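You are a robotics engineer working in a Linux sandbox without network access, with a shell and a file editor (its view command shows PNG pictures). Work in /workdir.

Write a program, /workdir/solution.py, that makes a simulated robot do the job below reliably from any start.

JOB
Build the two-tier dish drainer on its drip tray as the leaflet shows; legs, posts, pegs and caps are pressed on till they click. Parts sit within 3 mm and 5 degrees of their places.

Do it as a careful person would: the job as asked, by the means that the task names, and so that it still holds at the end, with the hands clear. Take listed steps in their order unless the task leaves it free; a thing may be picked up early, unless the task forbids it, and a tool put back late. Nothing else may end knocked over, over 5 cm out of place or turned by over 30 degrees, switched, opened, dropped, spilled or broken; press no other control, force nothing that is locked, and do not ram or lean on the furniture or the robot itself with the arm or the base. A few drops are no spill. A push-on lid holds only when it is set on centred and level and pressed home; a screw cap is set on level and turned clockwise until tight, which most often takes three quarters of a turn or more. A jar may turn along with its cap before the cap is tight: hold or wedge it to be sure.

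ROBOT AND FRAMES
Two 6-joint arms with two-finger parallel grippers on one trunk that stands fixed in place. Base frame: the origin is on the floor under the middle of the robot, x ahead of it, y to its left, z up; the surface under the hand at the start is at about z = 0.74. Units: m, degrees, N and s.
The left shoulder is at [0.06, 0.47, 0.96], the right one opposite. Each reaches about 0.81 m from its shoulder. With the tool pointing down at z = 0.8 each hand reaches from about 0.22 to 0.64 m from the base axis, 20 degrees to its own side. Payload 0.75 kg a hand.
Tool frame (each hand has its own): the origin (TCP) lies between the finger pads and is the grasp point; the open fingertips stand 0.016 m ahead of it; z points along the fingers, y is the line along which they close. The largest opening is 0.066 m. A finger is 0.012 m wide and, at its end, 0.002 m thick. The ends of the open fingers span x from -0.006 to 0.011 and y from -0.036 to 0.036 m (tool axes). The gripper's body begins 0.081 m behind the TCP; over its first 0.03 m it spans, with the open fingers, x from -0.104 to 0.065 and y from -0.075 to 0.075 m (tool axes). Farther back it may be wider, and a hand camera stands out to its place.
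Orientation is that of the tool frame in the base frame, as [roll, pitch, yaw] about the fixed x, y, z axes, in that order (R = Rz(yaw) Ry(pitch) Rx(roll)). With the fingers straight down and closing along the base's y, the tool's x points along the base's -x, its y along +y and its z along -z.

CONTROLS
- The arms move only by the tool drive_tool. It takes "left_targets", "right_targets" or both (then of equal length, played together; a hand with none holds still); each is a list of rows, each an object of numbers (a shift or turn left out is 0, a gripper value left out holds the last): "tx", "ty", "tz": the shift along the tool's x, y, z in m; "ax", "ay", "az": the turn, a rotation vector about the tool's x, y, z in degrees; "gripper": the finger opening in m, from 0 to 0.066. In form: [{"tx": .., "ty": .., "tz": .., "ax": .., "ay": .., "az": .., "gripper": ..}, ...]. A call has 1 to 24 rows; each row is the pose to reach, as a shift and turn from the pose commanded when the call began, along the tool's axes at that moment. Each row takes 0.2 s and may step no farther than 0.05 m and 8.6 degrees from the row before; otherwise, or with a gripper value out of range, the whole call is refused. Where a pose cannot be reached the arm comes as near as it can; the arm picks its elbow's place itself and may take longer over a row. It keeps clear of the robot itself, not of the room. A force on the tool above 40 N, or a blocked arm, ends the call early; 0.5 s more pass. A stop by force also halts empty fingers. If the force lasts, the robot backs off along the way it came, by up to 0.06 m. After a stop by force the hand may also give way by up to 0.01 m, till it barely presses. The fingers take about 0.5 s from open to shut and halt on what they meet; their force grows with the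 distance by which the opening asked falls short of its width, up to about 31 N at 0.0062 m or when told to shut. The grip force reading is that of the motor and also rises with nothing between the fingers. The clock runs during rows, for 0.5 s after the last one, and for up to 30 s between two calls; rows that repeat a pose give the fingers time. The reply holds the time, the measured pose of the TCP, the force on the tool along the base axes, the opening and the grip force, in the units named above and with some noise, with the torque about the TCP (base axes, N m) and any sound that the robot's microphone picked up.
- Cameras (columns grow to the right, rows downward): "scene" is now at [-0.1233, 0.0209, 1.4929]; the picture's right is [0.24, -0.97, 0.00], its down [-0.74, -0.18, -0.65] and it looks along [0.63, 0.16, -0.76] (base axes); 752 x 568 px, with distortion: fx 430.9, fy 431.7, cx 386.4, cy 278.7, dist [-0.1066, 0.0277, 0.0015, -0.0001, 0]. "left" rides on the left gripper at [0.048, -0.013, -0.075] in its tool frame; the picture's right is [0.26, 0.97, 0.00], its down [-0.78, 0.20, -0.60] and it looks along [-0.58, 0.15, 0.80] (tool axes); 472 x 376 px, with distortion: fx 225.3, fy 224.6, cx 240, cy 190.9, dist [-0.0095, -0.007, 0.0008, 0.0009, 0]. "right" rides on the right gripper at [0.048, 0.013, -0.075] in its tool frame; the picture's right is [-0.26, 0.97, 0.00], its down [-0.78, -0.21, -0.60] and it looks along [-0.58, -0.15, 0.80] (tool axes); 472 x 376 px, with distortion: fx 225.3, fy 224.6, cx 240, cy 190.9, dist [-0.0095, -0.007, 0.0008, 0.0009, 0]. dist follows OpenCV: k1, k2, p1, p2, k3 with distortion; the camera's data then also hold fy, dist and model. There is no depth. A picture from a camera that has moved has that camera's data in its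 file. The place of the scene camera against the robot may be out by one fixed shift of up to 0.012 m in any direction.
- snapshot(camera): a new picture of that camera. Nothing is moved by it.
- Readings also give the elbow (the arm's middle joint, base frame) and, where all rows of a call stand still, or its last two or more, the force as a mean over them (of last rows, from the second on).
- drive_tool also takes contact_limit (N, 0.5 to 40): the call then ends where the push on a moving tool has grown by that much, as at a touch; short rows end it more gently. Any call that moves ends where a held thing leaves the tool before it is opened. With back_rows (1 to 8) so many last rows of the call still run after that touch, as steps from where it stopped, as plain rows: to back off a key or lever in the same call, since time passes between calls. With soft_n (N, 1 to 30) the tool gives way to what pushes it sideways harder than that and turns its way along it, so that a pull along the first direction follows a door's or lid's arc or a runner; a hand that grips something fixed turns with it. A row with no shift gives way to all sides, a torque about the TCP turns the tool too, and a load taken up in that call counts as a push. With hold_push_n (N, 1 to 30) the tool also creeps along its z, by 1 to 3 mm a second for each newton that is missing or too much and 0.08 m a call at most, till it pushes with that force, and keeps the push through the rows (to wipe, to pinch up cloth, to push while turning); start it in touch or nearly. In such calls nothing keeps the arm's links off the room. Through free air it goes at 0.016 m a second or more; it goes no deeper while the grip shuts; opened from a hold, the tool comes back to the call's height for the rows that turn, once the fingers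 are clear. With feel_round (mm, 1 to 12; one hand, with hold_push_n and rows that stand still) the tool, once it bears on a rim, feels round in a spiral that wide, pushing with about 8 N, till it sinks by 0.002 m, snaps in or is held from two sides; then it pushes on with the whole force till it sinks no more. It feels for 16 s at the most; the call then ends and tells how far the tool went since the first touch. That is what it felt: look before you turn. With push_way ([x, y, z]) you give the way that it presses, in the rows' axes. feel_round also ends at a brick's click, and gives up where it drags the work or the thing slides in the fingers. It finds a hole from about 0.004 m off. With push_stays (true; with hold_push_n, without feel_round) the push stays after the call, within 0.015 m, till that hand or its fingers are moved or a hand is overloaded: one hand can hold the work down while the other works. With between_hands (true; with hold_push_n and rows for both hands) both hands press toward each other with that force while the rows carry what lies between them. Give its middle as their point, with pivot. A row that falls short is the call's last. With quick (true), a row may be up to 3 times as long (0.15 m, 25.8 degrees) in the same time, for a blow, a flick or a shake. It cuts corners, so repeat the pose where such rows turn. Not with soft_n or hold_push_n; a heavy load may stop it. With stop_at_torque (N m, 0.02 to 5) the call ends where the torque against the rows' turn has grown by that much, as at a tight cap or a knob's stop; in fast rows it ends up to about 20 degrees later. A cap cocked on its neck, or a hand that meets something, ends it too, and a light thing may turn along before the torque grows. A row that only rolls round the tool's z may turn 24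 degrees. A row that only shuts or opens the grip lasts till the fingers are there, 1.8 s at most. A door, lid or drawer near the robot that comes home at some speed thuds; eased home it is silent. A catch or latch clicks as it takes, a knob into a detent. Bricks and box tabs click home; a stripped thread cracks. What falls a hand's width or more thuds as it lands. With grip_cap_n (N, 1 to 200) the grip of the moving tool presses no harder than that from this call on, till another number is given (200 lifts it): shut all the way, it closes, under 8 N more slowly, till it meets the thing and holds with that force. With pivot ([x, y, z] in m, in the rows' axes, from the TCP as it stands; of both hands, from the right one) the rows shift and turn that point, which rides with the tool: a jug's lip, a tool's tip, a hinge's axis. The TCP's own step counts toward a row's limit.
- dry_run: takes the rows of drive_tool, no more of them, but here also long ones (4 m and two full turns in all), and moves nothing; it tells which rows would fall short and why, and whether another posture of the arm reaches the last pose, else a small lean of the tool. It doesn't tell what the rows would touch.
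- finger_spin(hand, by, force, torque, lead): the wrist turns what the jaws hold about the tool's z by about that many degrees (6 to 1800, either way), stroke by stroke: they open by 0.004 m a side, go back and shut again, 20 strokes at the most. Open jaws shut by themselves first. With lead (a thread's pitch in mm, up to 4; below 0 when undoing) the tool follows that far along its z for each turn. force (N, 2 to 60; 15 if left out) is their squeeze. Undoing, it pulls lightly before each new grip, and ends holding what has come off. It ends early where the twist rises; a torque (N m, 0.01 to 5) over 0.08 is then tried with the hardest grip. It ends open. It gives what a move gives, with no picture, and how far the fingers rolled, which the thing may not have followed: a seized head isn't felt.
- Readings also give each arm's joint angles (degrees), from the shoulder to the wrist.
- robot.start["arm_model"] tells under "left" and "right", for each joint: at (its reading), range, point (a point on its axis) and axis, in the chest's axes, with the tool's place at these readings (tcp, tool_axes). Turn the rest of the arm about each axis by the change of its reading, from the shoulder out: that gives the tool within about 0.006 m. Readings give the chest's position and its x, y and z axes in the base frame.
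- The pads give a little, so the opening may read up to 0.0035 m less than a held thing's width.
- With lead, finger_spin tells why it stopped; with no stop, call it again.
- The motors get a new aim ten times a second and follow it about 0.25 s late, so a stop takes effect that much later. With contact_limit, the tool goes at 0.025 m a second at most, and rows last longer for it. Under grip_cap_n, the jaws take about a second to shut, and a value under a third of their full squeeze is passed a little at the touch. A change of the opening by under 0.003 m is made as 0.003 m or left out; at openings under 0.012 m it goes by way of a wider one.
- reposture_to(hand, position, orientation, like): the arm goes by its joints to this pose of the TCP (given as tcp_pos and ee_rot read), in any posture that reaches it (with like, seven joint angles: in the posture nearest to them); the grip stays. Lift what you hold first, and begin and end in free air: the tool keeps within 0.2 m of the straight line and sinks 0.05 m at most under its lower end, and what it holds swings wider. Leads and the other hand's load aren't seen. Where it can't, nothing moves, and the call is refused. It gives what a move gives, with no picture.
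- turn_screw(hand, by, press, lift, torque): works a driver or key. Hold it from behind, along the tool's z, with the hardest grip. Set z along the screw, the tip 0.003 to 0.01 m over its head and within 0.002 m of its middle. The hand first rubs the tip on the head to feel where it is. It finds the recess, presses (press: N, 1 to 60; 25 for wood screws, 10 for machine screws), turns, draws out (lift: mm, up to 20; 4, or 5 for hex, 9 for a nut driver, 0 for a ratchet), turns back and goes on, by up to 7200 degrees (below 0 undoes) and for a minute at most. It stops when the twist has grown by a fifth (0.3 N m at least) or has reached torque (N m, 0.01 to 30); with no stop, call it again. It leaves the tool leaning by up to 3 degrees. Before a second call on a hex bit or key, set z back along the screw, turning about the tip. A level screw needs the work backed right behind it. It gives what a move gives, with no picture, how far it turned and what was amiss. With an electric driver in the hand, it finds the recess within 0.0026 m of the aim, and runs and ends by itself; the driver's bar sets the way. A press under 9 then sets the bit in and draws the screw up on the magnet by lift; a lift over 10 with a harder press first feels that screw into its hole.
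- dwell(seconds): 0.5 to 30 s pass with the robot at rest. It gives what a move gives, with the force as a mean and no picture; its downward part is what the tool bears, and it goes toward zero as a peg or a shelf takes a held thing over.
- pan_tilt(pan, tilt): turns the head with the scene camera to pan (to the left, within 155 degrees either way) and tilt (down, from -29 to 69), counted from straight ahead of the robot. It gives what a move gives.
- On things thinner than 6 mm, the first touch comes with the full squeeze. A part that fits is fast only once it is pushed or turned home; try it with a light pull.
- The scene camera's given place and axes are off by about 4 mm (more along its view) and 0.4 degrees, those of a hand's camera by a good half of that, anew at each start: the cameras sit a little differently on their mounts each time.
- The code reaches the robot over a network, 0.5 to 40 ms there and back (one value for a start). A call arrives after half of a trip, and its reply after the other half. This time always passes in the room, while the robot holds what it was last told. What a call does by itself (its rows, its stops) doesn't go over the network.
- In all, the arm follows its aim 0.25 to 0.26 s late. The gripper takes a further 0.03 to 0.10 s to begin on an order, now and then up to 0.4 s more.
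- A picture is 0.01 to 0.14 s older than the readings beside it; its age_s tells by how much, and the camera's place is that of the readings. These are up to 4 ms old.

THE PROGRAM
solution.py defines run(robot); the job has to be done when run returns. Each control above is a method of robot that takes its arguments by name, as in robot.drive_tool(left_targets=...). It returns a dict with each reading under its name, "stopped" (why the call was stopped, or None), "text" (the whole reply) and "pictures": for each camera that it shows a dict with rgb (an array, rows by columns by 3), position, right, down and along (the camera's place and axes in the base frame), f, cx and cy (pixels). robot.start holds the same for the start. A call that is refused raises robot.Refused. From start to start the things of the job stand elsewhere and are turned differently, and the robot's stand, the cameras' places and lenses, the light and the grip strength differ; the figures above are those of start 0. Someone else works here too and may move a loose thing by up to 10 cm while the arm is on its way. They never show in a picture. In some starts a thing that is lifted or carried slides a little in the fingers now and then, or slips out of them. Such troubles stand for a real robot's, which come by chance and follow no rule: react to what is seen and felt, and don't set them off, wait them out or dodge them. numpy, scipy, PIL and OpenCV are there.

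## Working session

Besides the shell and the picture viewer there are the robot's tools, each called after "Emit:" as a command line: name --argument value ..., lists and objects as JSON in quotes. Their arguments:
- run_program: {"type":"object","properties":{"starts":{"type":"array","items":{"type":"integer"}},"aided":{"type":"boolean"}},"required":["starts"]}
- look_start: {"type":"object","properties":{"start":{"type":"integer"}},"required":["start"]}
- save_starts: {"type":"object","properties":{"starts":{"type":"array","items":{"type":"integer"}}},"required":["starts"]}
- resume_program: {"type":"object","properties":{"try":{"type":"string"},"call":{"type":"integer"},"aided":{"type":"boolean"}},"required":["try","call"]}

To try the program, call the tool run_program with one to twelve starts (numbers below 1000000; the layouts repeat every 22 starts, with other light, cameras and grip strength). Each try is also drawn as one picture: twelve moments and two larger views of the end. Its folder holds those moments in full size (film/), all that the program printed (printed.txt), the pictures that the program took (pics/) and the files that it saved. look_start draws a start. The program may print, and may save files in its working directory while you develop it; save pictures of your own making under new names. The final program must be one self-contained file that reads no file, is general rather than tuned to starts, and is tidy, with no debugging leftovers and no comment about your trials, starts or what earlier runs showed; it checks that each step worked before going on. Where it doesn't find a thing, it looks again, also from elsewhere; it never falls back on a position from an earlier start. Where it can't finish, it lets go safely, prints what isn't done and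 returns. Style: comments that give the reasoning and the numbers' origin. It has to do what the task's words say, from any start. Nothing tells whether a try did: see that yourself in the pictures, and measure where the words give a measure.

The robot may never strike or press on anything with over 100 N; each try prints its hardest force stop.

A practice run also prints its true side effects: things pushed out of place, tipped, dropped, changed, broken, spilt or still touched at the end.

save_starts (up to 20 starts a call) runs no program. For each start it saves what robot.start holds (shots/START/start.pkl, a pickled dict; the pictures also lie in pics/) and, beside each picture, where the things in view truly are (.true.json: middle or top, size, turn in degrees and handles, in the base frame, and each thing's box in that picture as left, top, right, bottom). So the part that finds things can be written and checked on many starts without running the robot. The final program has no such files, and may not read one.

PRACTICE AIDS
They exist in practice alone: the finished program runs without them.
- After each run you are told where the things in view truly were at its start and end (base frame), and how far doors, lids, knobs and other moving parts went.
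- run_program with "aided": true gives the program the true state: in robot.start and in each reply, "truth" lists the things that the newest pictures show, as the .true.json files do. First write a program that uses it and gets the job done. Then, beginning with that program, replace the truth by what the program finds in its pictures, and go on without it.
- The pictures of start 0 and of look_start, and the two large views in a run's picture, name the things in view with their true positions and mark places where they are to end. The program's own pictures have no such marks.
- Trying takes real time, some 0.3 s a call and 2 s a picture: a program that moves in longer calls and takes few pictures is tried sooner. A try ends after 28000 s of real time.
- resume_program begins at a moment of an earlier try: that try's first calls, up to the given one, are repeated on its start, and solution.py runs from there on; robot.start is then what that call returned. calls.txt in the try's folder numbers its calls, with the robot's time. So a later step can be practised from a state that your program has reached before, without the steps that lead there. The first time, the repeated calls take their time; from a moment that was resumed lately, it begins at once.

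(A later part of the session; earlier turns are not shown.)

```bash
cd /workdir; cat src/d_arm.py src/f_world.py
```

```text
# ---------------------------------------------------------------- the arms
# Joints in degrees: waist, shoulder, elbow, forearm roll, wrist pitch, wrist roll. The left arm's
# waist and rolls read mirrored; here both arms count alike. Lengths and ranges are arm_model's.

UPPER_ARM, FOREARM, HAND = np.array([0.06, 0.0, 0.3]), 0.3, 0.1997
JOINT_LOW = np.array([-110, -60, 15, -168, 17, -168])   # elbow and wrist are singular when straight
JOINT_HIGH = np.array([110, 70, 160, 168, 108, 168])  # bent further, the gripper nears the forearm
JOINT_GIVE = np.array([3, 0.4, 3, 3, 3, 3])           # what is left beyond these; the shoulder's limit is its stop
STIFFNESS = np.array([43, 190, 230, 78, 110, 10]) * DEG   # N m per degree, from pressing on the table
SCATTER = np.repeat([0.4 * MM, 0.18 * DEG], 3)            # by which the tool ends otherwise when a move is repeated
DOWN = np.diag([-1.0, 1.0, -1.0])
WIDE = 0.066
# The hand cameras on their tools as the pictures' data give them: shift (mm), rotation vector (degrees).
CAMERA_MOUNT = {"left": (47.8, -12.6, -74.7, -31.14, -23.98, 72.43), "right": (47.8, 12.6, -74.3, -25.68, -33.38, 100.8)}


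def chain(q):
    """Elbow, wrist and tool pose for joints q, counted from the shoulder."""
    upper = turn("z", q[..., 0]) @ turn("y", q[..., 1])
    fore = upper @ turn("y", q[..., 2] - 90)
    R = fore @ turn("x", q[..., 3]) @ turn("y", q[..., 4]) @ turn("x", q[..., 5]) @ turn("y", 90)
    elbow = upper @ UPPER_ARM
    wrist = elbow + FOREARM * fore[..., 0]
    return elbow, wrist, pose(wrist + HAND * R[..., 2], R)


def joints_for(T):
    """Joints (elbow up, wrist pitch positive) for tool poses counted from the shoulder; nan if too far."""
    wrist = T[..., :3, 3] - HAND * T[..., :3, 2]
    far, upper = length(wrist), length(UPPER_ARM)
    rise = np.arcsin(wrist[..., 2] / far) / DEG
    with np.errstate(invalid="ignore"):
        a = np.arccos((upper ** 2 + far ** 2 - FOREARM ** 2) / (2 * upper * far)) / DEG
        b = np.arccos((FOREARM ** 2 + far ** 2 - upper ** 2) / (2 * FOREARM * far)) / DEG
    shoulder = np.arctan2(UPPER_ARM[2], UPPER_ARM[0]) / DEG - rise - a
    M = turn("y", rise - b) @ turn("z", -heading(wrist)) @ T[..., :3, :3] @ turn("y", -90)
    return np.stack([heading(wrist), shoulder, 90 - shoulder - rise + b,
                     np.arctan2(M[..., 1, 0], -M[..., 2, 0]) / DEG, np.arccos(np.clip(M[..., 0, 0], -1, 1)) / DEG,
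                     np.arctan2(M[..., 0, 1], M[..., 0, 2]) / DEG], -1)


def jacobian(q):
    """Shift of the TCP and turn of the tool (base axes, columns) per radian of each joint."""
    here, moved = chain(q)[2], chain(q + 1e-3 * np.eye(6))[2]
    return np.c_[moved[:, :3, 3] - here[:3, 3],
                 Rotation.from_matrix(moved[:, :3, :3] @ here[:3, :3].T).as_rotvec()].T / (1e-3 * DEG)


def gravity_load(q):
    """Rough torque (N m) of the arm's weight on each joint: 9, 5 and 9 N at elbow, wrist and gripper."""
    elbow, wrist, tool = chain(q + 1e-3 * np.vstack([np.zeros(6), np.eye(6)]))
    energy = 9 * elbow[:, 2] + 14 * wrist[:, 2] + 9 * 0.08 * tool[:, 2, 2]
    return (energy[0] - energy[1:]) / (1e-3 * DEG)


def finger_pieces():
    """One finger as convex pieces (tool axes, y from its pad), fitted to its outline in pictures."""
    wedge = [(10.4, 0, 15.3), (0, 0, 16.8), (10.4, 2.2, 15.3), (0, 2.2, 16.8), (-22, 21.5, -36), (15.6, 22.3, -21),
             (14, 5, -37), (-27, 7.7, -60)]
    knuckle = [(20 + 9 * x, y, -49.7 + 9 * z) for x, z, _ in level(np.arange(0, 360, 30)) for y in (7.5, 26.1)]
    root = [(24, 7.5, -52), (24, 27, -52), (28, 7.5, -80), (28, 27, -80), (-27, 8, -60), (-27, 8, -80),
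            (-27, 27, -80), (-22, 27, -45), (14, 5, -37)]
    return [np.array(piece) * MM for piece in (wedge, knuckle, root)]


def body_pieces():
    """The gripper's rail, its motor and wrist, the hand camera, and the box on its bracket opposite."""
    rail = np.vstack([grid((-35, 35), (-45, 45), (-81, -100)), grid((-20, 20), (-75, 75), (-81, -100))])
    box = [(x, y, z) for x, z in ((-102, -96), (-63, -113), (-112, -117), (-73, -135)) for y in (-21, 21)]
    return [np.array(piece) * MM for piece in (
        rail, grid((-35, 25), (-32, 32), (-100, -225)), grid((43, 65), (-24, 24), (-73, -97)), box)]


FINGER, BODY = finger_pieces(), body_pieces()
FINGER_SKIN = np.vstack([skin(FINGER[:1], 6 * MM), skin(FINGER[1:], 16 * MM)])
BODY_SKIN = np.vstack([skin(BODY[:2], 24 * MM), skin(BODY[2:], 18 * MM)])


def both_fingers(points, opening):
    return [(points + (0, opening / 2, 0)) * (1, side, 1) for side in (1, -1)]


class Trouble(Exception):
    """A step did not go as planned; the work is looked over and planned anew."""


class Arm:
    """One arm. `q` and `tool` are where it truly is, as far as the calibration knows."""

    def __init__(self, robot, name):
        self.robot, self.name = robot, name
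        self.side = 1 if name == "left" else -1
        self.mirror = np.array([-self.side, 1, 1, -self.side, 1, -self.side])
        self.shoulder = np.array([0.06, 0.47 * self.side, 0.96])
        # What the calibration finds: joint offsets, the camera's place on the hand, the shoulder's shift.
        self.errors = np.zeros(15)
        self.take_in(robot.start)
        self.mount = from_six(np.array(CAMERA_MOUNT[name]) * np.repeat([MM, DEG], 3))
        self.aim = None      # the commanded joints; unknown at first and after a stop
        self.unsure = True   # whether that is a guess
        self.load = None     # the part in the fingers
        self.source = None   # where that was taken from
        self.clicked = False
        self.mishaps = defaultdict(float)   # for each kind of part, what its grasps cost more for having failed
        self.looks = self.views = 0   # pictures taken, and those of them that served to calibrate
        # A joint comes to rest at aim + a + b load - way (c + d |load|), in degrees; learnt while moving.
        self.lag = np.array([[0, 0, 0.26, 0], [0, 0.13, 0.12, 0.07], [0, 0.12, 0.33, 0.03],
                             [0, 0.2, 0.1, 0], [0, 0.2, 0.05, 0], [0, 0, 0.15, 0]])
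        self.lag_spread = np.diag(np.tile([0.1, 0.04, 0.1, 0.03], 6)) ** 2

    def take_in(self, reply):
        self.reply = reply
        self.opening, self.force = reply[self.name + "_opening"], np.array(reply[self.name + "_contact_force"])
        # The joints read to 0.1 degrees only; the pose, read to 0.1 mm, refines them.
        q = np.delete(reply[self.name + "_joint angles"], 2) * self.mirror
        R = Rotation.from_euler("xyz", reply[self.name + "_ee_rot"], degrees=True).as_matrix()
        T = chain(q)[2]
        off = np.r_[reply[self.name + "_tcp_pos"] - self.shoulder - T[:3, 3],
                    Rotation.from_matrix(R @ T[:3, :3].T).as_rotvec()]
        weight = np.repeat([1 / (0.15 * MM), 1 / (0.05 * DEG)], 3)
        slope = weight[:, None] * jacobian(q) * DEG
        self.reading = q + np.linalg.solve(slope.T @ slope + np.eye(6) / 0.1 ** 2, slope.T @ (weight * off))

    @property
    def q(self):
        return self.reading + self.errors[:6]

    @property
    def origin(self):
        return self.shoulder + self.errors[12:]

    @property
    def tool(self):
        return self.tool_at(self.q)

    @property
    def eye(self):
        """The hand camera in the tool's frame."""
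        return self.mount @ from_six(self.errors[6:12])

    @property
    def camera(self):
        return self.tool @ self.eye

    def tool_at(self, q):
        return shifted(chain(q)[2], self.origin)

    def joints(self, T):
        return joints_for(shifted(T, -self.origin))

    def room(self, q, give=0):
        """Degrees to the nearest limit of a joint; negative or nan where the pose cannot be taken."""
        read = q - self.errors[:6]
        return (np.minimum(read - JOINT_LOW, JOINT_HIGH - read) + give * JOINT_GIVE).min(-1)

    def hulls(self):
        """The corners of convex bodies that hold the whole arm."""
        elbow, wrist, tool = chain(self.q)
        joints, cube = np.array([-0.15 * UP, 0 * UP, elbow, wrist]) + self.origin, grid(*[(-0.06, 0.06)] * 3)
        hand = np.vstack(BODY + both_fingers(np.vstack(FINGER), self.opening))
        if self.load is not None:
            hand = np.vstack([hand, apply(self.load.pose, self.load.shape.corners)])
        return [np.vstack([a + cube, b + cube]) for a, b in zip(joints, joints[1:])] + [
            (apply(self.tool, hand)[:, None] + cube / 5).reshape(-1, 3)]

    def lag_terms(self, q, way):
        load = gravity_load(q)
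        return np.c_[np.ones(6), load, -way, -way * np.abs(load)]

    def send(self, aims, opening=None):
        """Drives through these commanded joints, one row each."""
        for first in range(0, len(aims), 24):
            batch = np.array(aims[first:first + 24])
            steps = to_six(inv(chain(self.aim)[2]) @ chain(batch)[2]) / np.repeat([1, DEG], 3)
            rows = [dict(zip(("tx", "ty", "tz", "ax", "ay", "az"), map(float, step))) for step in steps]
            if opening is not None:
                rows = [dict(row, gripper=float(opening)) for row in rows]
            held = self.opening
            self.take_in(self.robot.drive_tool(**{self.name + "_targets": rows}))
            self.aim = batch[-1]
            self.clicked |= any(line.startswith("heard") and ("snap" in line or "click" in line)
                                for line in self.reply["text"].splitlines())
            stopped = self.reply["stopped"] or "out of reach" in self.reply["text"] and "out of reach"
            if stopped:
                self.aim = None
            if self.load is not None and (self.opening < 0.5 * held or "left the tool" in str(stopped)):
                lost, self.load = self.load, None
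                raise Trouble(f"the {lost.kind} slipped out of the {self.name} hand")
            if stopped:
                raise Trouble(f"the {self.name} arm stopped: {stopped}")

    def follow(self, waypoints, opening=None, pace=1.0, push=None):
        """Goes through these true joints, at this share of the top speed.

        Each joint is aimed beyond its goal by its sag and friction. push: a force (base axes)
        that the tool is to exert at the last waypoint; the joints' springs are wound up for it.
        """
        before = at = self.reading
        aims, way = [], np.zeros(6)
        for goal in np.array(waypoints) - self.errors[:6]:
            before = np.where(np.abs(goal - at) > 0.12, at, before)   # where each joint last set out from
            way, at = np.clip((goal - before) / 0.12, -1, 1), goal
            aims.append(goal - (self.lag_terms(goal, way) * self.lag).sum(1))
        if push is not None:
            wound = jacobian(at)[:3].T @ push / STIFFNESS
            aims[-1] = at + wound - (self.lag_terms(at, np.clip(wound / 0.5, -1, 1)) * self.lag).sum(1)
        rows = [self.aim]
        for aim in aims:
            fine = chain(np.linspace(rows[-1], aim, 21))[2]
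            steps = to_six(inv(fine[:-1]) @ fine[1:])
            # A row may be 0.05 m and 8.6 degrees long.
            count = 20 * max(length(steps[:, :3]).max() / 0.048, length(steps[:, 3:]).max() / (8.3 * DEG)) / pace
            rows += list(np.linspace(rows[-1], aim, int(count) + 2)[1:])
        self.send(rows[1:] + rows[-1:] * 2, opening)   # two still rows let the joints come to rest
        if push is None:
            self.learn(way, np.abs(self.reading - before))

    def learn(self, way, moved):
        """A Kalman step on the lag of those joints that slid up to their rest in free air."""
        terms = block_diag(*self.lag_terms(self.reading, way))
        # The rule holds only locally: after a long way, its constant part has to be learnt anew.
        self.lag_spread += np.diag(np.tile([0.02 ** 2 + 0.1 ** 2 * min(moved.max() / 20, 1), 0, 0, 0], 6))
        miss = self.reading - self.aim - terms @ self.lag.ravel()
        # A joint that stuck tells something only if it should have slid.
        slid = (np.abs(way) == 1) & ((moved > 0.1) | (miss * way < 0))
        scatter = np.linalg.solve(jacobian(self.reading) * DEG, np.diag(SCATTER))[slid]
        terms, miss = terms[slid], miss[slid]
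        trust = np.linalg.inv(terms @ self.lag_spread @ terms.T + scatter @ scatter.T + 0.05 ** 2 * np.eye(len(miss)))
        if miss @ trust @ miss < 50:
            gain = self.lag_spread @ terms.T @ trust
            self.lag += (gain @ miss).reshape(6, 4)
            self.lag_spread -= gain @ terms @ self.lag_spread

    def slide(self, T, pace=0.25, push=None, via=()):
        """Takes the tool straight to pose T."""
        count = int(length(T[:3, 3] - self.tool[:3, 3]) / 0.02) + 1
        waypoints = self.joints(np.array([*via, *between(self.tool, T, np.arange(1, count + 1) / count)]))
        if not (self.room(waypoints, 3) > 0).all():
            raise Trouble(f"the {self.name} arm cannot go straight on")
        self.follow(waypoints, None, pace, push)

    def settle(self, T, within=0.8 * MM, point=(0, 0, 0)):
        """Corrects until this point of the tool is about that near to its place; returns how far it is off.

        In a stretched arm the tool's scatter is half a degree at the elbow, which shoulder and wrist
        make up for only if none of them sticks. So the hand is drawn in a little and comes anew.
        """
        inward = unit((self.origin - T[:3, 3]) * (1, 1, 0))
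        aside = np.cross(UP, inward)
        for tries in range(6):
            off = apply(self.tool, point) - apply(T, point)
            twist = length(to_six(inv(T) @ self.tool)[3:]) / DEG
            if max(length(off * (1, 1, 0.5)) / within, twist / 0.7) < 1 + 0.15 * tries or tries == 5:
                return length(off)
            across = np.sign(off @ aside) * (abs(off @ aside) > 0.5 * MM)   # so that the waist slides too
            back = shifted(T, 2.5 * MM * (inward + UP) + 2 * MM * across * aside)
            self.slide(T, via=[back, back])

    def raised(self, T, by):
        """Pose T raised by so much, or by as much of it as the joints allow."""
        poses = shifted(T, np.linspace(0, by, 9)[:, None] * UP)
        return poses[int(np.cumprod(self.room(self.joints(poses[1:]), 1) > 0).sum())]

    def grip(self, opening):
        self.send([self.aim], opening)

    def look(self):
        """A picture of the hand camera, at its calibrated place and with the fingers masked."""
        view = View(self.robot.snapshot(camera=self.name)["pictures"][self.name])
        view.pose = self.camera
        self.looks += 1
        for piece in FINGER:
            for finger in both_fingers(piece, self.opening):
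                view.cover(apply(inv(self.eye), finger), 5)
        return view

    def resting_aim(self):
        return self.reading - (self.lag_terms(self.reading, np.zeros(6)) * self.lag).sum(1)

    def reset_aim(self):
        """Rows count from the commanded pose, which no reading tells; an absolute move makes it known."""
        aim = self.resting_aim()
        T = shifted(chain(aim)[2], self.shoulder)
        try:
            self.take_in(self.robot.reposture_to(
                hand=self.name, position=T[:3, 3].tolist(), like=np.insert(aim * self.mirror, 2, 0).tolist(),
                orientation=Rotation.from_matrix(T[:3, :3]).as_euler("xyz", degrees=True).tolist()))
            self.aim, self.unsure = aim, False
        except self.robot.Refused:   # too near to something; after a stop, the measured pose is the commanded one
            self.aim, self.unsure = self.reading, True
# ---------------------------------------------------------------- what is in the way

FAR = 0.05   # distances beyond this are not worked out
# The robot's own platform and the arms' bases, which the hands come near at the table's front edge.
ROBOT = Shape(boxes=[((-300, -620, 700), (170, 620, 833))],
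              rounds=[(60, y, [(0, 833), (90, 833), (90, 990), (0, 990)]) for y in (470, -470)])
SKINS = {kind: skin([shape.corners], max(0.012, 0.1 * shape.high[0])) for kind, shape in SHAPES.items()}


class Thing:
    """A part of the kit. While it is held, `pose` is counted from the tool."""

    def __init__(self, kind, T, lead=0.0):
        self.kind, self.shape, self.pose = kind, SHAPES[kind], T
        self.lead = lead   # the evidence so far that it lies this way round, and not end for end

    @property
    def middle(self):
        return apply(self.pose, (self.shape.low + self.shape.high) / 2)


def needed(points):
    """The gap that points of the hand need: the tips are placed best, the body least well."""
    return np.interp(points[:, 2], (-0.1, 0.0), (8 * MM, 1.5 * MM))


def hand_points(opening, coarse):
    fingers = np.vstack(both_fingers(FINGER_SKIN[::4] if coarse else FINGER_SKIN, opening))
    points = np.vstack([fingers, BODY_SKIN])
    return points, needed(points)


class World:
    """The table, the robot, these things and whatever else stands about (`clutter`)."""

    def __init__(self, things, clutter=None):
        self.things, self.clutter = list(things), clutter

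    def without(self, thing):
        return World([t for t in self.things if t is not thing], self.clutter)

    def plus(self, things):
        return World(self.things + list(things), self.clutter)

    def distance(self, points):
        """How far these points are from everything but the table."""
        gap = np.full(len(points), FAR) if self.clutter is None else self.clutter.distance(points)
        for shape, T in [(ROBOT, np.eye(4))] + [(t.shape, t.pose) for t in self.things]:
            corners = apply(T, grid(*zip(shape.low, shape.high)))
            near = np.arange(len(points))
            for axis in (1, 2, 0):
                along = points[near, axis]
                near = near[(along > corners[:, axis].min() - FAR) & (along < corners[:, axis].max() + FAR)]
            local = apply(inv(T), points[near])
            # Only points nearer to the shape's box than to anything so far can matter.
            matter = np.maximum(shape.low - local, local - shape.high).max(1) < gap[near]
            near, local = near[matter], local[matter]
            for i in range(0, len(near), 4000):
                gap[near[i:i + 4000]] = np.minimum(gap[near[i:i + 4000]], shape.distance(local[i:i + 4000]))
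        return gap

    def slack(self, arm, q, opening, load=None, coarse=False, table=True):
        """For each posture, how much more room hand, forearm and load have than they need."""
        elbow, wrist, tool = chain(q)
        points, need = hand_points(opening, coarse)
        if load is not None:
            points = np.vstack([points, apply(load.pose, SKINS[load.kind])])
            need = np.r_[need, np.zeros(len(points) - len(need))]
        # The forearm counts as the line along its underside, with 0.025 m to either side.
        forearm = np.linspace(elbow, wrist, 12, axis=1)[:, 4:] + arm.origin - 0.02 * UP
        points = np.concatenate([apply(shifted(tool, arm.origin), points), forearm], 1)
        need = np.r_[need, np.full(8, 0.025)]
        gap = self.distance(points.reshape(-1, 3)).reshape(points.shape[:2]) - need
        return (np.minimum(gap, points[..., 2] - TABLE - need) if table else gap).min(1)


def cheapest(costs, check, rounds=300):
    """Cheapest way from node 0 to node 1; costs are guesses until `check(i, j)` gives the true ones."""
    costs, checked = costs.copy(), set()
    for _ in range(rounds):
        total, before = dijkstra(np.where(np.isfinite(costs), costs + 1e-9, 0), indices=0, return_predecessors=True)
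        if not np.isfinite(total[1]):
            break
        way = [1]
        while way[0] != 0:
            way.insert(0, before[way[0]])
        for step in zip(way, way[1:]):
            if step not in checked:
                checked.add(step)
                guess, costs[step] = costs[step], check(*step)
                if costs[step] > guess + 1e-9:
                    break
        else:
            return way
    return None


def route(arm, world, start, goal, opening, spare):
    """Waypoints in joint space to the goal, with room to spare; less near ends that have less."""
    ends = np.array([start, goal])
    tools = arm.tool_at(ends)
    middle = ends.mean(0)
    nodes = [ends] + [arm.joints(shifted(tools, rise * UP)) for rise in (0.04, 0.09, 0.16)]
    for back in (8, 18, 32):   # raising the shoulder lifts the hand; bending the elbow draws it in
        nodes += [np.vstack([ends, middle]) + (0, -back, fold, 0, 0, 0) for fold in (0, 0.8 * back)]
    nodes = np.vstack(nodes + [[(q[0], -10, 100, 0, 70, q[5]) for q in (*ends, middle)]])
    nodes = nodes[(np.arange(len(nodes)) < 2) | (arm.room(nodes) > 0)]
    slack = world.slack(arm, nodes, opening, arm.load, coarse=True)
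    nodes = nodes[(np.arange(len(nodes)) < 2) | (slack > min(spare, slack[:2].min()))]
    levers = np.array([0.6, 0.6, 0.5, 0.33, 0.33, 0.33]) * DEG

    def check(i, j):
        q = np.linspace(nodes[i], nodes[j], int(apart[i, j] / 0.015) + 3)[1:-1]
        away = np.abs((q[:, None] - ends) * levers).max(2)
        wanted = np.minimum(spare, (slack[:2] - 2 * MM + 0.2 * away).min(1))
        return apart[i, j] if (world.slack(arm, q, opening, arm.load, coarse=True) >= wanted).all() else np.inf

    apart = length((nodes[:, None] - nodes) * levers) + 0.03
    way = cheapest(apart, check)
    return None if way is None else nodes[way[1:]]
```

```bash
cd /workdir; cat src/g_grasps.py src/h_search.py
```

```text
# ---------------------------------------------------------------- grasps

PAD = np.array([4.7, 0, 10]) * MM   # the middle of a fingertip's pad, in the tool's frame
CLEAR = 8 * MM                      # the fingers open this much wider than what they take
HOVER = 0.035                       # grasps and seats are approached from this far above


class Grasps:
    """The ways to hold one kind of part, from rows (point, yaw, lean, how far out on the pads, width, cost).

    poses[k, v]: the tool in the part's frame. The variants v of a grasp k are the same thing
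    to the part, by its symmetry, so one may be used to pick it and another to put it down.
    """

    def __init__(self, kind, rows, spins):
        points, yaws, leans, outs, widths, costs = (np.array(column, float) for column in zip(*rows))
        # A positive lean lowers the side of the hand that the camera is on.
        poses = pose(points * MM, turn("z", yaws) @ turn("y", -leans) @ DOWN) @ pose(-PAD - outs[:, None] * MM * UP)
        clear = np.array([SHAPES[kind].distance(apply(T, hand_points(width * MM + CLEAR, False)[0])).min() > 0.5 * MM
                          for T, width in zip(poses, widths)])
        self.spins = pose(R=turn("z", spins))
        self.poses = self.spins @ poses[clear, None]
        self.widths, self.costs, self.firm = widths[clear] * MM, costs[clear], outs[clear] == 0
        self.leans, self.points = leans[clear], points[clear]


def round_grasps(kind, heights, width):
    """Across the axis at these heights (mm), from any side and at any lean.

    Held by the very tips, a part can be had from a little farther off and nearer the table.
    """
    leans = [0, 12, 24, 32, 38, 42, 45, 48, 52, 58, 66, 78, 90]
    leans += [180 - lean for lean in leans[5:-1]]
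    return Grasps(kind, [((0, 0, height), 0, side * lean, out, width, 0.3 * i + (min(lean, 90) / 60) ** 2 + 0.4 * out)
                         for i, height in enumerate(heights) for lean in leans for side in {1, -1 if lean else 1}
                         for out in ((0, 3.5) if side > 0 or lean > 60 else (0,))], np.arange(0, 360, 10))


def tier_grasps(kind):
    """Pinching a wall, rib or stud, with any lean in its plane; the nearer the middle, the better."""
    holds = [((WALL_X, 0, 18), 90, 3.2), ((0, WALL_Y, 18), 0, 3.2)]
    if kind == "plate tier":
        holds += [((x, 0, 15), 90, 2.9) for x in (0, 22, 44, 66, 88)]
    else:
        holds += [((0, 0, 15.5), yaw, 8.8) for yaw in range(0, 180, 20)] + [((PEG_PITCH, 0, 15.5), 90, 8.8)]
    return Grasps(kind, [(point, yaw + flip, lean, 0, width, length(np.array(point[:2])) / 30 + (lean / 50) ** 2)
                         for point, yaw, width in holds for flip in (0, 180)
                         for lean in (-36, -24, -12, 0, 12, 24, 32, 40, 46, 54)], np.array([0, 180]))


GRASPS = {kind: round_grasps(kind, heights, width) for kind, heights, width in (
    ("leg", [19], 20.7), ("post", [75, 50], 20.7), ("peg", [30], 20.2), ("cap", [10.5], 24.1), ("cup", [72, 45], 54.4))}
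GRASPS.update({kind: tier_grasps(kind) for kind in ("plate tier", "glass tier")})


def over_table(tools, openings):
    """How much more room the hand has over the table than it needs."""
    up, room = tools[:, 2, :3], []
    for corners, apart in ((np.vstack(FINGER), openings / 2), (np.vstack(BODY), 0)):
        lowest = up[:, ::2] @ corners[:, ::2].T - np.abs(up[:, 1:2] * corners[:, 1]) - needed(corners)
        room.append(lowest.min(1) - np.abs(up[:, 1]) * apart)
    return np.minimum(*room) + tools[:, 2, 3] - TABLE


def rate(arm, world, tools, widths, pressing=False, give=0):
    """The cost of closing or opening the fingers at these tool poses; infinite where it cannot be done.

    Without a world, only the table and the arm's reach count. A plan is made without `give` and
    carried out with it, since a close look shifts things by a millimetre or two.
    """
    openings = np.broadcast_to(np.minimum(widths + CLEAR, WIDE), len(tools))
    least = 12 * (over_table(tools, openings) + give * 3 * MM)   # the table's height is well known
    costs, chosen = np.full(len(tools), np.inf), np.nonzero(least > 0)[0]
    q = arm.joints(shifted(tools[chosen], np.array([0, 0.4, 1.1])[:, None, None] * HOVER * UP))
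    room = arm.room(q, give).min(0)
    if pressing:   # the shoulder's aim must be able to go on beyond the seat
        room = np.minimum(room, JOINT_HIGH[1] - 3 + give - q[0, :, 1] + arm.errors[1])
    chosen, q, room = chosen[room > 0], q[:, room > 0], room[room > 0]
    least = np.minimum(least[chosen], 0.02)
    for opening, postures in itertools.product(np.unique(openings), q if world else ()):
        left = (least > 0) & (openings[chosen] == opening)
        if left.any():
            slack = world.slack(arm, postures[left], opening, table=False) + give * 2 * MM
            least[left] = np.minimum(least[left], slack)
    costs[chosen] = np.where(least > 0, 4 / (room + 1) + 6 * MM / (np.abs(least) + 1.5 * MM), np.inf)
    return costs


def options(arm, world, kind, T, pressing=False):
    """Costs [grasp, variant] of holding a part of this kind that is at pose T."""
    grasps = GRASPS[kind]
    shape = grasps.poses.shape[:2]
    if length(T[:2, 3] - arm.origin[:2]) > 0.76 + SHAPES[kind].high.max():
        return np.full(shape, np.inf)
    costs = rate(arm, world, (T @ grasps.poses).reshape(-1, 4, 4), np.repeat(grasps.widths, shape[1]), pressing)
    return np.where(grasps.firm[:, None] | (not pressing), costs.reshape(shape), np.inf)
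# ---------------------------------------------------------------- finding things by colour

BOARD = 8 * MM   # the posts come standing on a board this thick
STANDING = ("post", "cap", "cup")   # how the parts come; legs and pegs come lying
FLOORS = {"tray": TRAY_FLOOR * MM, "plate tier": 20 * MM, "glass tier": 5 * MM}   # where a fallen part lies
DIP = {"peg": 4.5, "cup": -2.4}   # degrees by which a tapered part's axis sinks when it lies


def ramp(x, zero, one):
    return np.clip((x - zero) / (one - zero), 0, 1)


def colours(view):
    """How much each pixel looks like each kind of thing (0 to 1).

    Colours count as logarithms of ratios to the wooden table's, which takes out the camera's
    cast and the light's strength. Against it, greys are at -0.15 in red and +0.2 in blue.
    """
    rgb = cv2.GaussianBlur(view.rgb.astype(np.float32), (0, 0), 0.5) + 12
    r, g, b = np.moveaxis(rgb, 2, 0)
    warm = (r > 1.05 * g) & (r < 1.35 * g) & (b < 0.88 * g) & (b > 0.6 * g) & (g > 80)
    ratio = np.log(rgb / (np.median(rgb[warm], 0) if warm.mean() > 0.02 else np.float32([198, 171, 136])))
    red, light, blue = ratio[..., 0] - ratio[..., 1], ratio[..., 1], ratio[..., 2] - ratio[..., 1]
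    teal = ramp(red + blue, -0.2, -0.5) * ramp(red, -0.1, -0.3)
    bluish = ramp(red, -0.19, -0.27) * ramp(blue, 0.17, 0.25)
    grey = ramp(blue, 0.06, 0.15) * ramp(red, -0.32, -0.22) * ramp(red, 0.15, 0.0)
    warm = ramp(np.abs(blue), 0.13, 0.08) * ramp(red, -0.12, -0.07) * ramp(red, 0.4, 0.3)
    paint = {"peg": ramp(blue, -0.15, -0.42) * ramp(red, 0.35, 0.2), "cap": teal, "post": bluish * (1 - teal),
             "leg": ramp(light, -0.15, -0.6) * np.maximum(grey, ramp(light, -0.8, -1.1)) * (1 - teal),
             "tray": grey, "glass tier": grey * ramp(light, -0.5, -0.1),
             "wood": warm * ramp(light, -1.3, -1.0),
             "green": ramp(np.abs(red + 0.4), 0.2, 0.15) * ramp(blue, 0.22, 0.17) * ramp(light, -0.8, -0.6)}
    paint["cup"], paint["plate tier"] = paint["cap"], paint["post"]
    for kind in ("plate tier", "glass tier"):   # the table shows between the slats
        paint[kind] = cv2.morphologyEx(paint[kind], cv2.MORPH_CLOSE, np.ones((7, 7), np.uint8))
    return paint


def is_round(kind):
    return not len(SHAPES[kind].boxes)


def at_rest(kind, R, floor=TABLE):
    """The pose with this orientation that stands on the floor, with its middle over the origin."""
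    shape = SHAPES[kind]
    middle = R @ (shape.low + shape.high) / 2
    return pose((-middle[0], -middle[1], floor - (shape.corners @ R[2]).min()), R)


def attitudes(kind, step=15):
    """The ways in which a part can rest, the usual one first; each with its yaws, `step` degrees apart."""
    if not is_round(kind):
        return [turn("z", np.arange(0, 180, step))]
    standing, lying = np.eye(3)[None], turn("z", np.arange(0, 360, step)) @ turn("y", 90 + DIP.get(kind, 0))
    return [standing, lying] if kind in STANDING else [lying, standing]


def reversed_of(thing):
    """The same outline, end for end."""
    R = turn("z", 180) @ thing.pose[:3, :3]
    return Thing(thing.kind, pose(thing.middle - R @ (thing.shape.low + thing.shape.high) / 2, R))


def about(thing_pose, point, shift, degrees):
    """Covariance, in a thing's own axes, of deviations (mm) along the outer axes about an outer point."""
    return spread_of(np.multiply(shift, MM), degrees, inv(thing_pose) @ pose(point))


def blockers(view, things):
    return [(t.shape, inv(view.pose) @ t.pose) for t in things
            if angle(t.middle - view.pose[:3, 3], view.pose[:3, 2]) < 75 or not is_round(t.kind)]


def silhouette(view, thing, margin=0):
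    """(window of the picture, share of each pixel in it that the thing covers); drawn three times as fine."""
    T = inv(view.pose) @ thing.pose
    pieces = [view.project(apply(T, piece)) for piece in
              (thing.shape.pieces if is_round(thing.kind) else [thing.shape.corners])]
    size = view.free.shape[::-1]
    low = np.clip(np.vstack(pieces).min(0) - margin - 1, 0, np.subtract(size, 1)).astype(int)
    high = np.clip(np.vstack(pieces).max(0) + margin + 2, low + 1, size).astype(int)
    fine = np.zeros(3 * (high - low)[::-1], np.uint8)
    for piece in pieces:
        cv2.fillConvexPoly(fine, cv2.convexHull(np.clip(3 * (piece - low) + 1, -9000, 9000).round().astype(np.int32)), 255)
    cover = cv2.resize(fine, tuple(high - low), interpolation=cv2.INTER_AREA).astype(np.float32) / 255
    return np.s_[low[1]:high[1], low[0]:high[0]], cover


def covered(view, things, margin):
    """The pixels that these things may cover."""
    mask = np.zeros(view.free.shape, np.uint8)
    for thing in things:
        if apply(inv(view.pose), thing.middle)[2] > 0.02:
            window, cover = silhouette(view, thing)
            mask[window] |= cover > 0.3
    return cv2.dilate(mask, np.ones((2 * margin + 1,) * 2, np.uint8)) > 0


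def stencil(view, thing):
    """Weights that give the mean inside a thing's outline less the mean on a band round it."""
    band = max(2, int(view.focal[0] * 6 * MM / length(thing.middle - view.pose[:3, 3])))
    window, inside = silhouette(view, thing, band + 1)
    ring = cv2.dilate(inside, np.ones((2 * band + 1,) * 2, np.uint8)) - inside
    return window, inside / max(inside.sum(), 1), ring / max(ring.sum(), 1)


class Search:
    """Looks for parts in one picture: by colour and outline first, then by their edges."""

    def __init__(self, view):
        self.view, self.paint = view, colours(view)

    def likeness(self, thing, hidden):
        """(share in sight, its colour inside less that round it, share of table round it)."""
        window, inside, ring = stencil(self.view, thing)
        seen, paint = ~hidden[window] & (self.view.free[window] > 0), self.paint[thing.kind][window]
        table = np.maximum(self.paint["wood"][window], 0.6 * self.paint["green"][window])
        inside, ring = inside * seen, ring * seen
        mean = lambda values, weights: (values * weights).sum() / (weights.sum() + 1e-3)
        return inside.sum(), mean(paint, inside) - mean(paint, ring), mean(table, ring)

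    def patches(self, kind, hidden, floor, allowed):
        """For each patch of this kind's colour and each attitude: (attitude, thing that fits it best)."""
        view, shape = self.view, SHAPES[kind]
        paint = self.paint[kind] * ~hidden * view.free
        scale = view.focal[0] / max(1.3 * (view.pose[2, 3] - floor), 0.1)   # pixels per metre, roughly
        width, reach = scale * 2 * shape.high[1], int(scale * 0.4 * (shape.high - shape.low).max()) + 3
        blurred = cv2.GaussianBlur(paint, (0, 0), width / 3)
        v, u = np.nonzero((blurred > 0.15) & (blurred == cv2.dilate(blurred, np.ones((int(width) | 1,) * 2, np.uint8))))
        # What is hidden speaks neither for nor much against a part.
        padded = cv2.copyMakeBorder(np.where(hidden | (view.free == 0), np.float32(0.3), paint), *[reach] * 4,
                                    cv2.BORDER_CONSTANT, value=0.3)

        def put(R, pixel):
            T = at_rest(kind, R, floor + BOARD * (kind == "post" and R[2, 2] > 0.9 and floor == TABLE))
            return Thing(kind, shifted(T, view.on_level(pixel, Thing(kind, T).middle[2])[0] * (1, 1, 0)))

        def matched(R, pixel):
            (rows, columns), inside, ring = stencil(view, put(R, pixel))
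            scores = cv2.matchTemplate(padded[rows.start:rows.stop + 2 * reach, columns.start:columns.stop + 2 * reach],
                                       inside - ring, cv2.TM_CCORR)
            # The outline has to keep the patch's own pixel inside, or it would jump to a neighbour.
            u, v = pixel - (columns.start, rows.start)
            keeps = np.pad(inside, reach)[v:v + 2 * reach + 1, u:u + 2 * reach + 1][::-1, ::-1] > 0
            _, score, _, where = cv2.minMaxLoc(scores, keeps.astype(np.uint8))
            return score, put(R, pixel + where - reach)

        peaks = [p for p in np.c_[u, v][np.argsort(-blurred[v, u])] if allowed(put(np.eye(3), p).middle)]
        return [(i, max((matched(R, peak) for R in yaws), key=lambda m: m[0])[1])
                for peak in peaks[:40] for i, yaws in enumerate(attitudes(kind))]

    def refit(self, thing, others, shift, yaw, rise=0.8):
        """(share of its edges found, thing) for one that may be off by so much (mm, degrees) or end for end."""
        view, hidden, fitted = self.view, covered(self.view, others, 1), []
        for way in [thing] + [reversed_of(thing)] * bool(thing.pose[2, 2] < 0.5 or thing.kind == "tray"):
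            spread = about(way.pose, way.middle, (shift, shift, rise), (0.5, 0.5, yaw))
            fit = view.fit([(way.shape, np.eye(4))], inv(view.pose) @ way.pose, spread, blockers(view, others))
            seen = Thing(way.kind, view.pose @ fit.pose)
            fitted.append((fit.share + 2 * self.likeness(seen, hidden)[1] + way.lead, fit.share, seen))
        score, share, seen = max(fitted, key=lambda f: f[0])
        seen.lead = score - min(f[0] for f in fitted)
        return share, seen

    def misses(self, thing, others):
        """Whether the thing's place is in sight and does not show it."""
        seen, colour, _ = self.likeness(thing, covered(self.view, others, 1))
        return seen > 0.6 and colour < 0.25

    def find(self, kind, count, known, doubted=(), support=None):
        """Up to `count` parts of this kind besides the known things, on the table or on a tray or tier."""
        floor = TABLE if support is None else support.pose[2, 3] + FLOORS[support.kind]
        above = [t for t in known if support is None or (t is not support and t.middle[2] > floor)]
        hidden = covered(self.view, above, 1)

        def allowed(point):
            if support is None:
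                return 0.22 < point[0] < 0.93 and abs(point[1]) < 0.8
            return (np.abs(apply(inv(support.pose), point)) < support.shape.high)[:2].all()

        def merit(thing, attitude):
            seen, colour, table = self.likeness(thing, hidden)
            # Posts and tiers may stand before anything; small things before a leaflet are its drawings.
            fits = ramp(table, 0.25, 0.6) if support is None and kind in ("leg", "cap", "peg") else 1
            doubts = sum(t.kind == kind and length(t.middle - thing.middle) < 0.012 for t in doubted)
            # From one side a standing part looks much like one that lies pointing away: the usual way wins.
            return colour * fits * ramp(seen, 0, 0.4) - 0.2 * attitude - 0.25 * doubts

        rated = [(merit(thing, i), i, thing) for i, thing in self.patches(kind, hidden, floor, allowed)]
        tried, fitted, found = [], [], []
        for score, attitude, thing in sorted(rated, key=lambda r: -r[0]):
            if score > 0.1 and len(tried) < 2 * count + 2 and all(length(thing.middle - t) > 0.008 for t in tried):
                tried.append(thing.middle)
                share, thing = self.refit(thing, above, 3 if is_round(kind) else 9, 6)
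                fitted.append((merit(thing, attitude) + share, thing))
        for score, thing in sorted(fitted, key=lambda f: -f[0]):
            if score > 0.85 and len(found) < count and self.likeness(thing, covered(self.view, found, 0))[0] > 0.6:
                found.append(Thing(kind, thing.pose))
        return found


class Clutter:
    """All else on the table (leaflets, towel, other kits), from one picture of the scene camera.

    The picture has no depth. Wherever it does not show the table, a column is taken to stand,
    as high as the picture allows; 0.34 m at most, which is over the leaflets' tops.
    """
    CELL, LOW, SIZE = 0.008, np.array([0.2, -0.9, TABLE]), (90, 226, 50)

    def __init__(self, search, things):
        view, paint = search.view, search.paint
        explained = covered(view, things, 2) | (view.free == 0)
        odd = (np.maximum(paint["wood"], paint["green"]) < 0.4) & ~explained
        # Blurred rims and the seam between the tables drop out; a leaflet's drawings are filled in.
        odd = ndimage.binary_closing(ndimage.binary_opening(odd, np.ones((5, 5))), np.ones((13, 13)))
        cells = self.LOW + self.CELL * np.moveaxis(np.indices(self.SIZE), 0, -1)
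        u, v = np.moveaxis(view.project(apply(inv(view.pose), cells.reshape(-1, 3))), -1, 0)

        def at(picture):
            return ndimage.map_coordinates(np.uint8(picture), [v, u], order=0).reshape(self.SIZE) > 0

        on_table = cells[..., 0, 0] > 0.26
        heights = np.cumprod(at(odd | explained), 2).sum(2) * self.CELL * at(odd)[..., 0] * on_table
        # A leaflet goes on behind a cup that hides its foot.
        heights = np.minimum(ndimage.grey_closing(heights, (1, 11)), 0.34)
        for post in things:
            if post.kind == "post":   # their board is the table's colour; it is 0.045 m wide, the posts 0.058 m apart
                heights = np.maximum(heights, BOARD * (length((cells[:, :, 0] - post.middle)[..., :2]) < 0.036))
        solid = cells[..., 2] - TABLE < 1.01 * heights[..., None]
        self.gaps = np.minimum(ndimage.distance_transform_edt(~solid) * self.CELL, FAR)
        self.bare = at((paint["wood"] > 0.4) | explained)[..., 0] & (cells[..., 0, 0] > 0.24)

    def distance(self, points):
        cells = np.maximum((points - self.LOW) / self.CELL, (-9, -9, 0)).T
        return ndimage.map_coordinates(self.gaps, cells, order=1, cval=FAR) - 1 * MM

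    def over_wood(self, points):
        return ndimage.map_coordinates(np.uint8(self.bare), ((points - self.LOW) / self.CELL).T[:2], order=0) > 0
```

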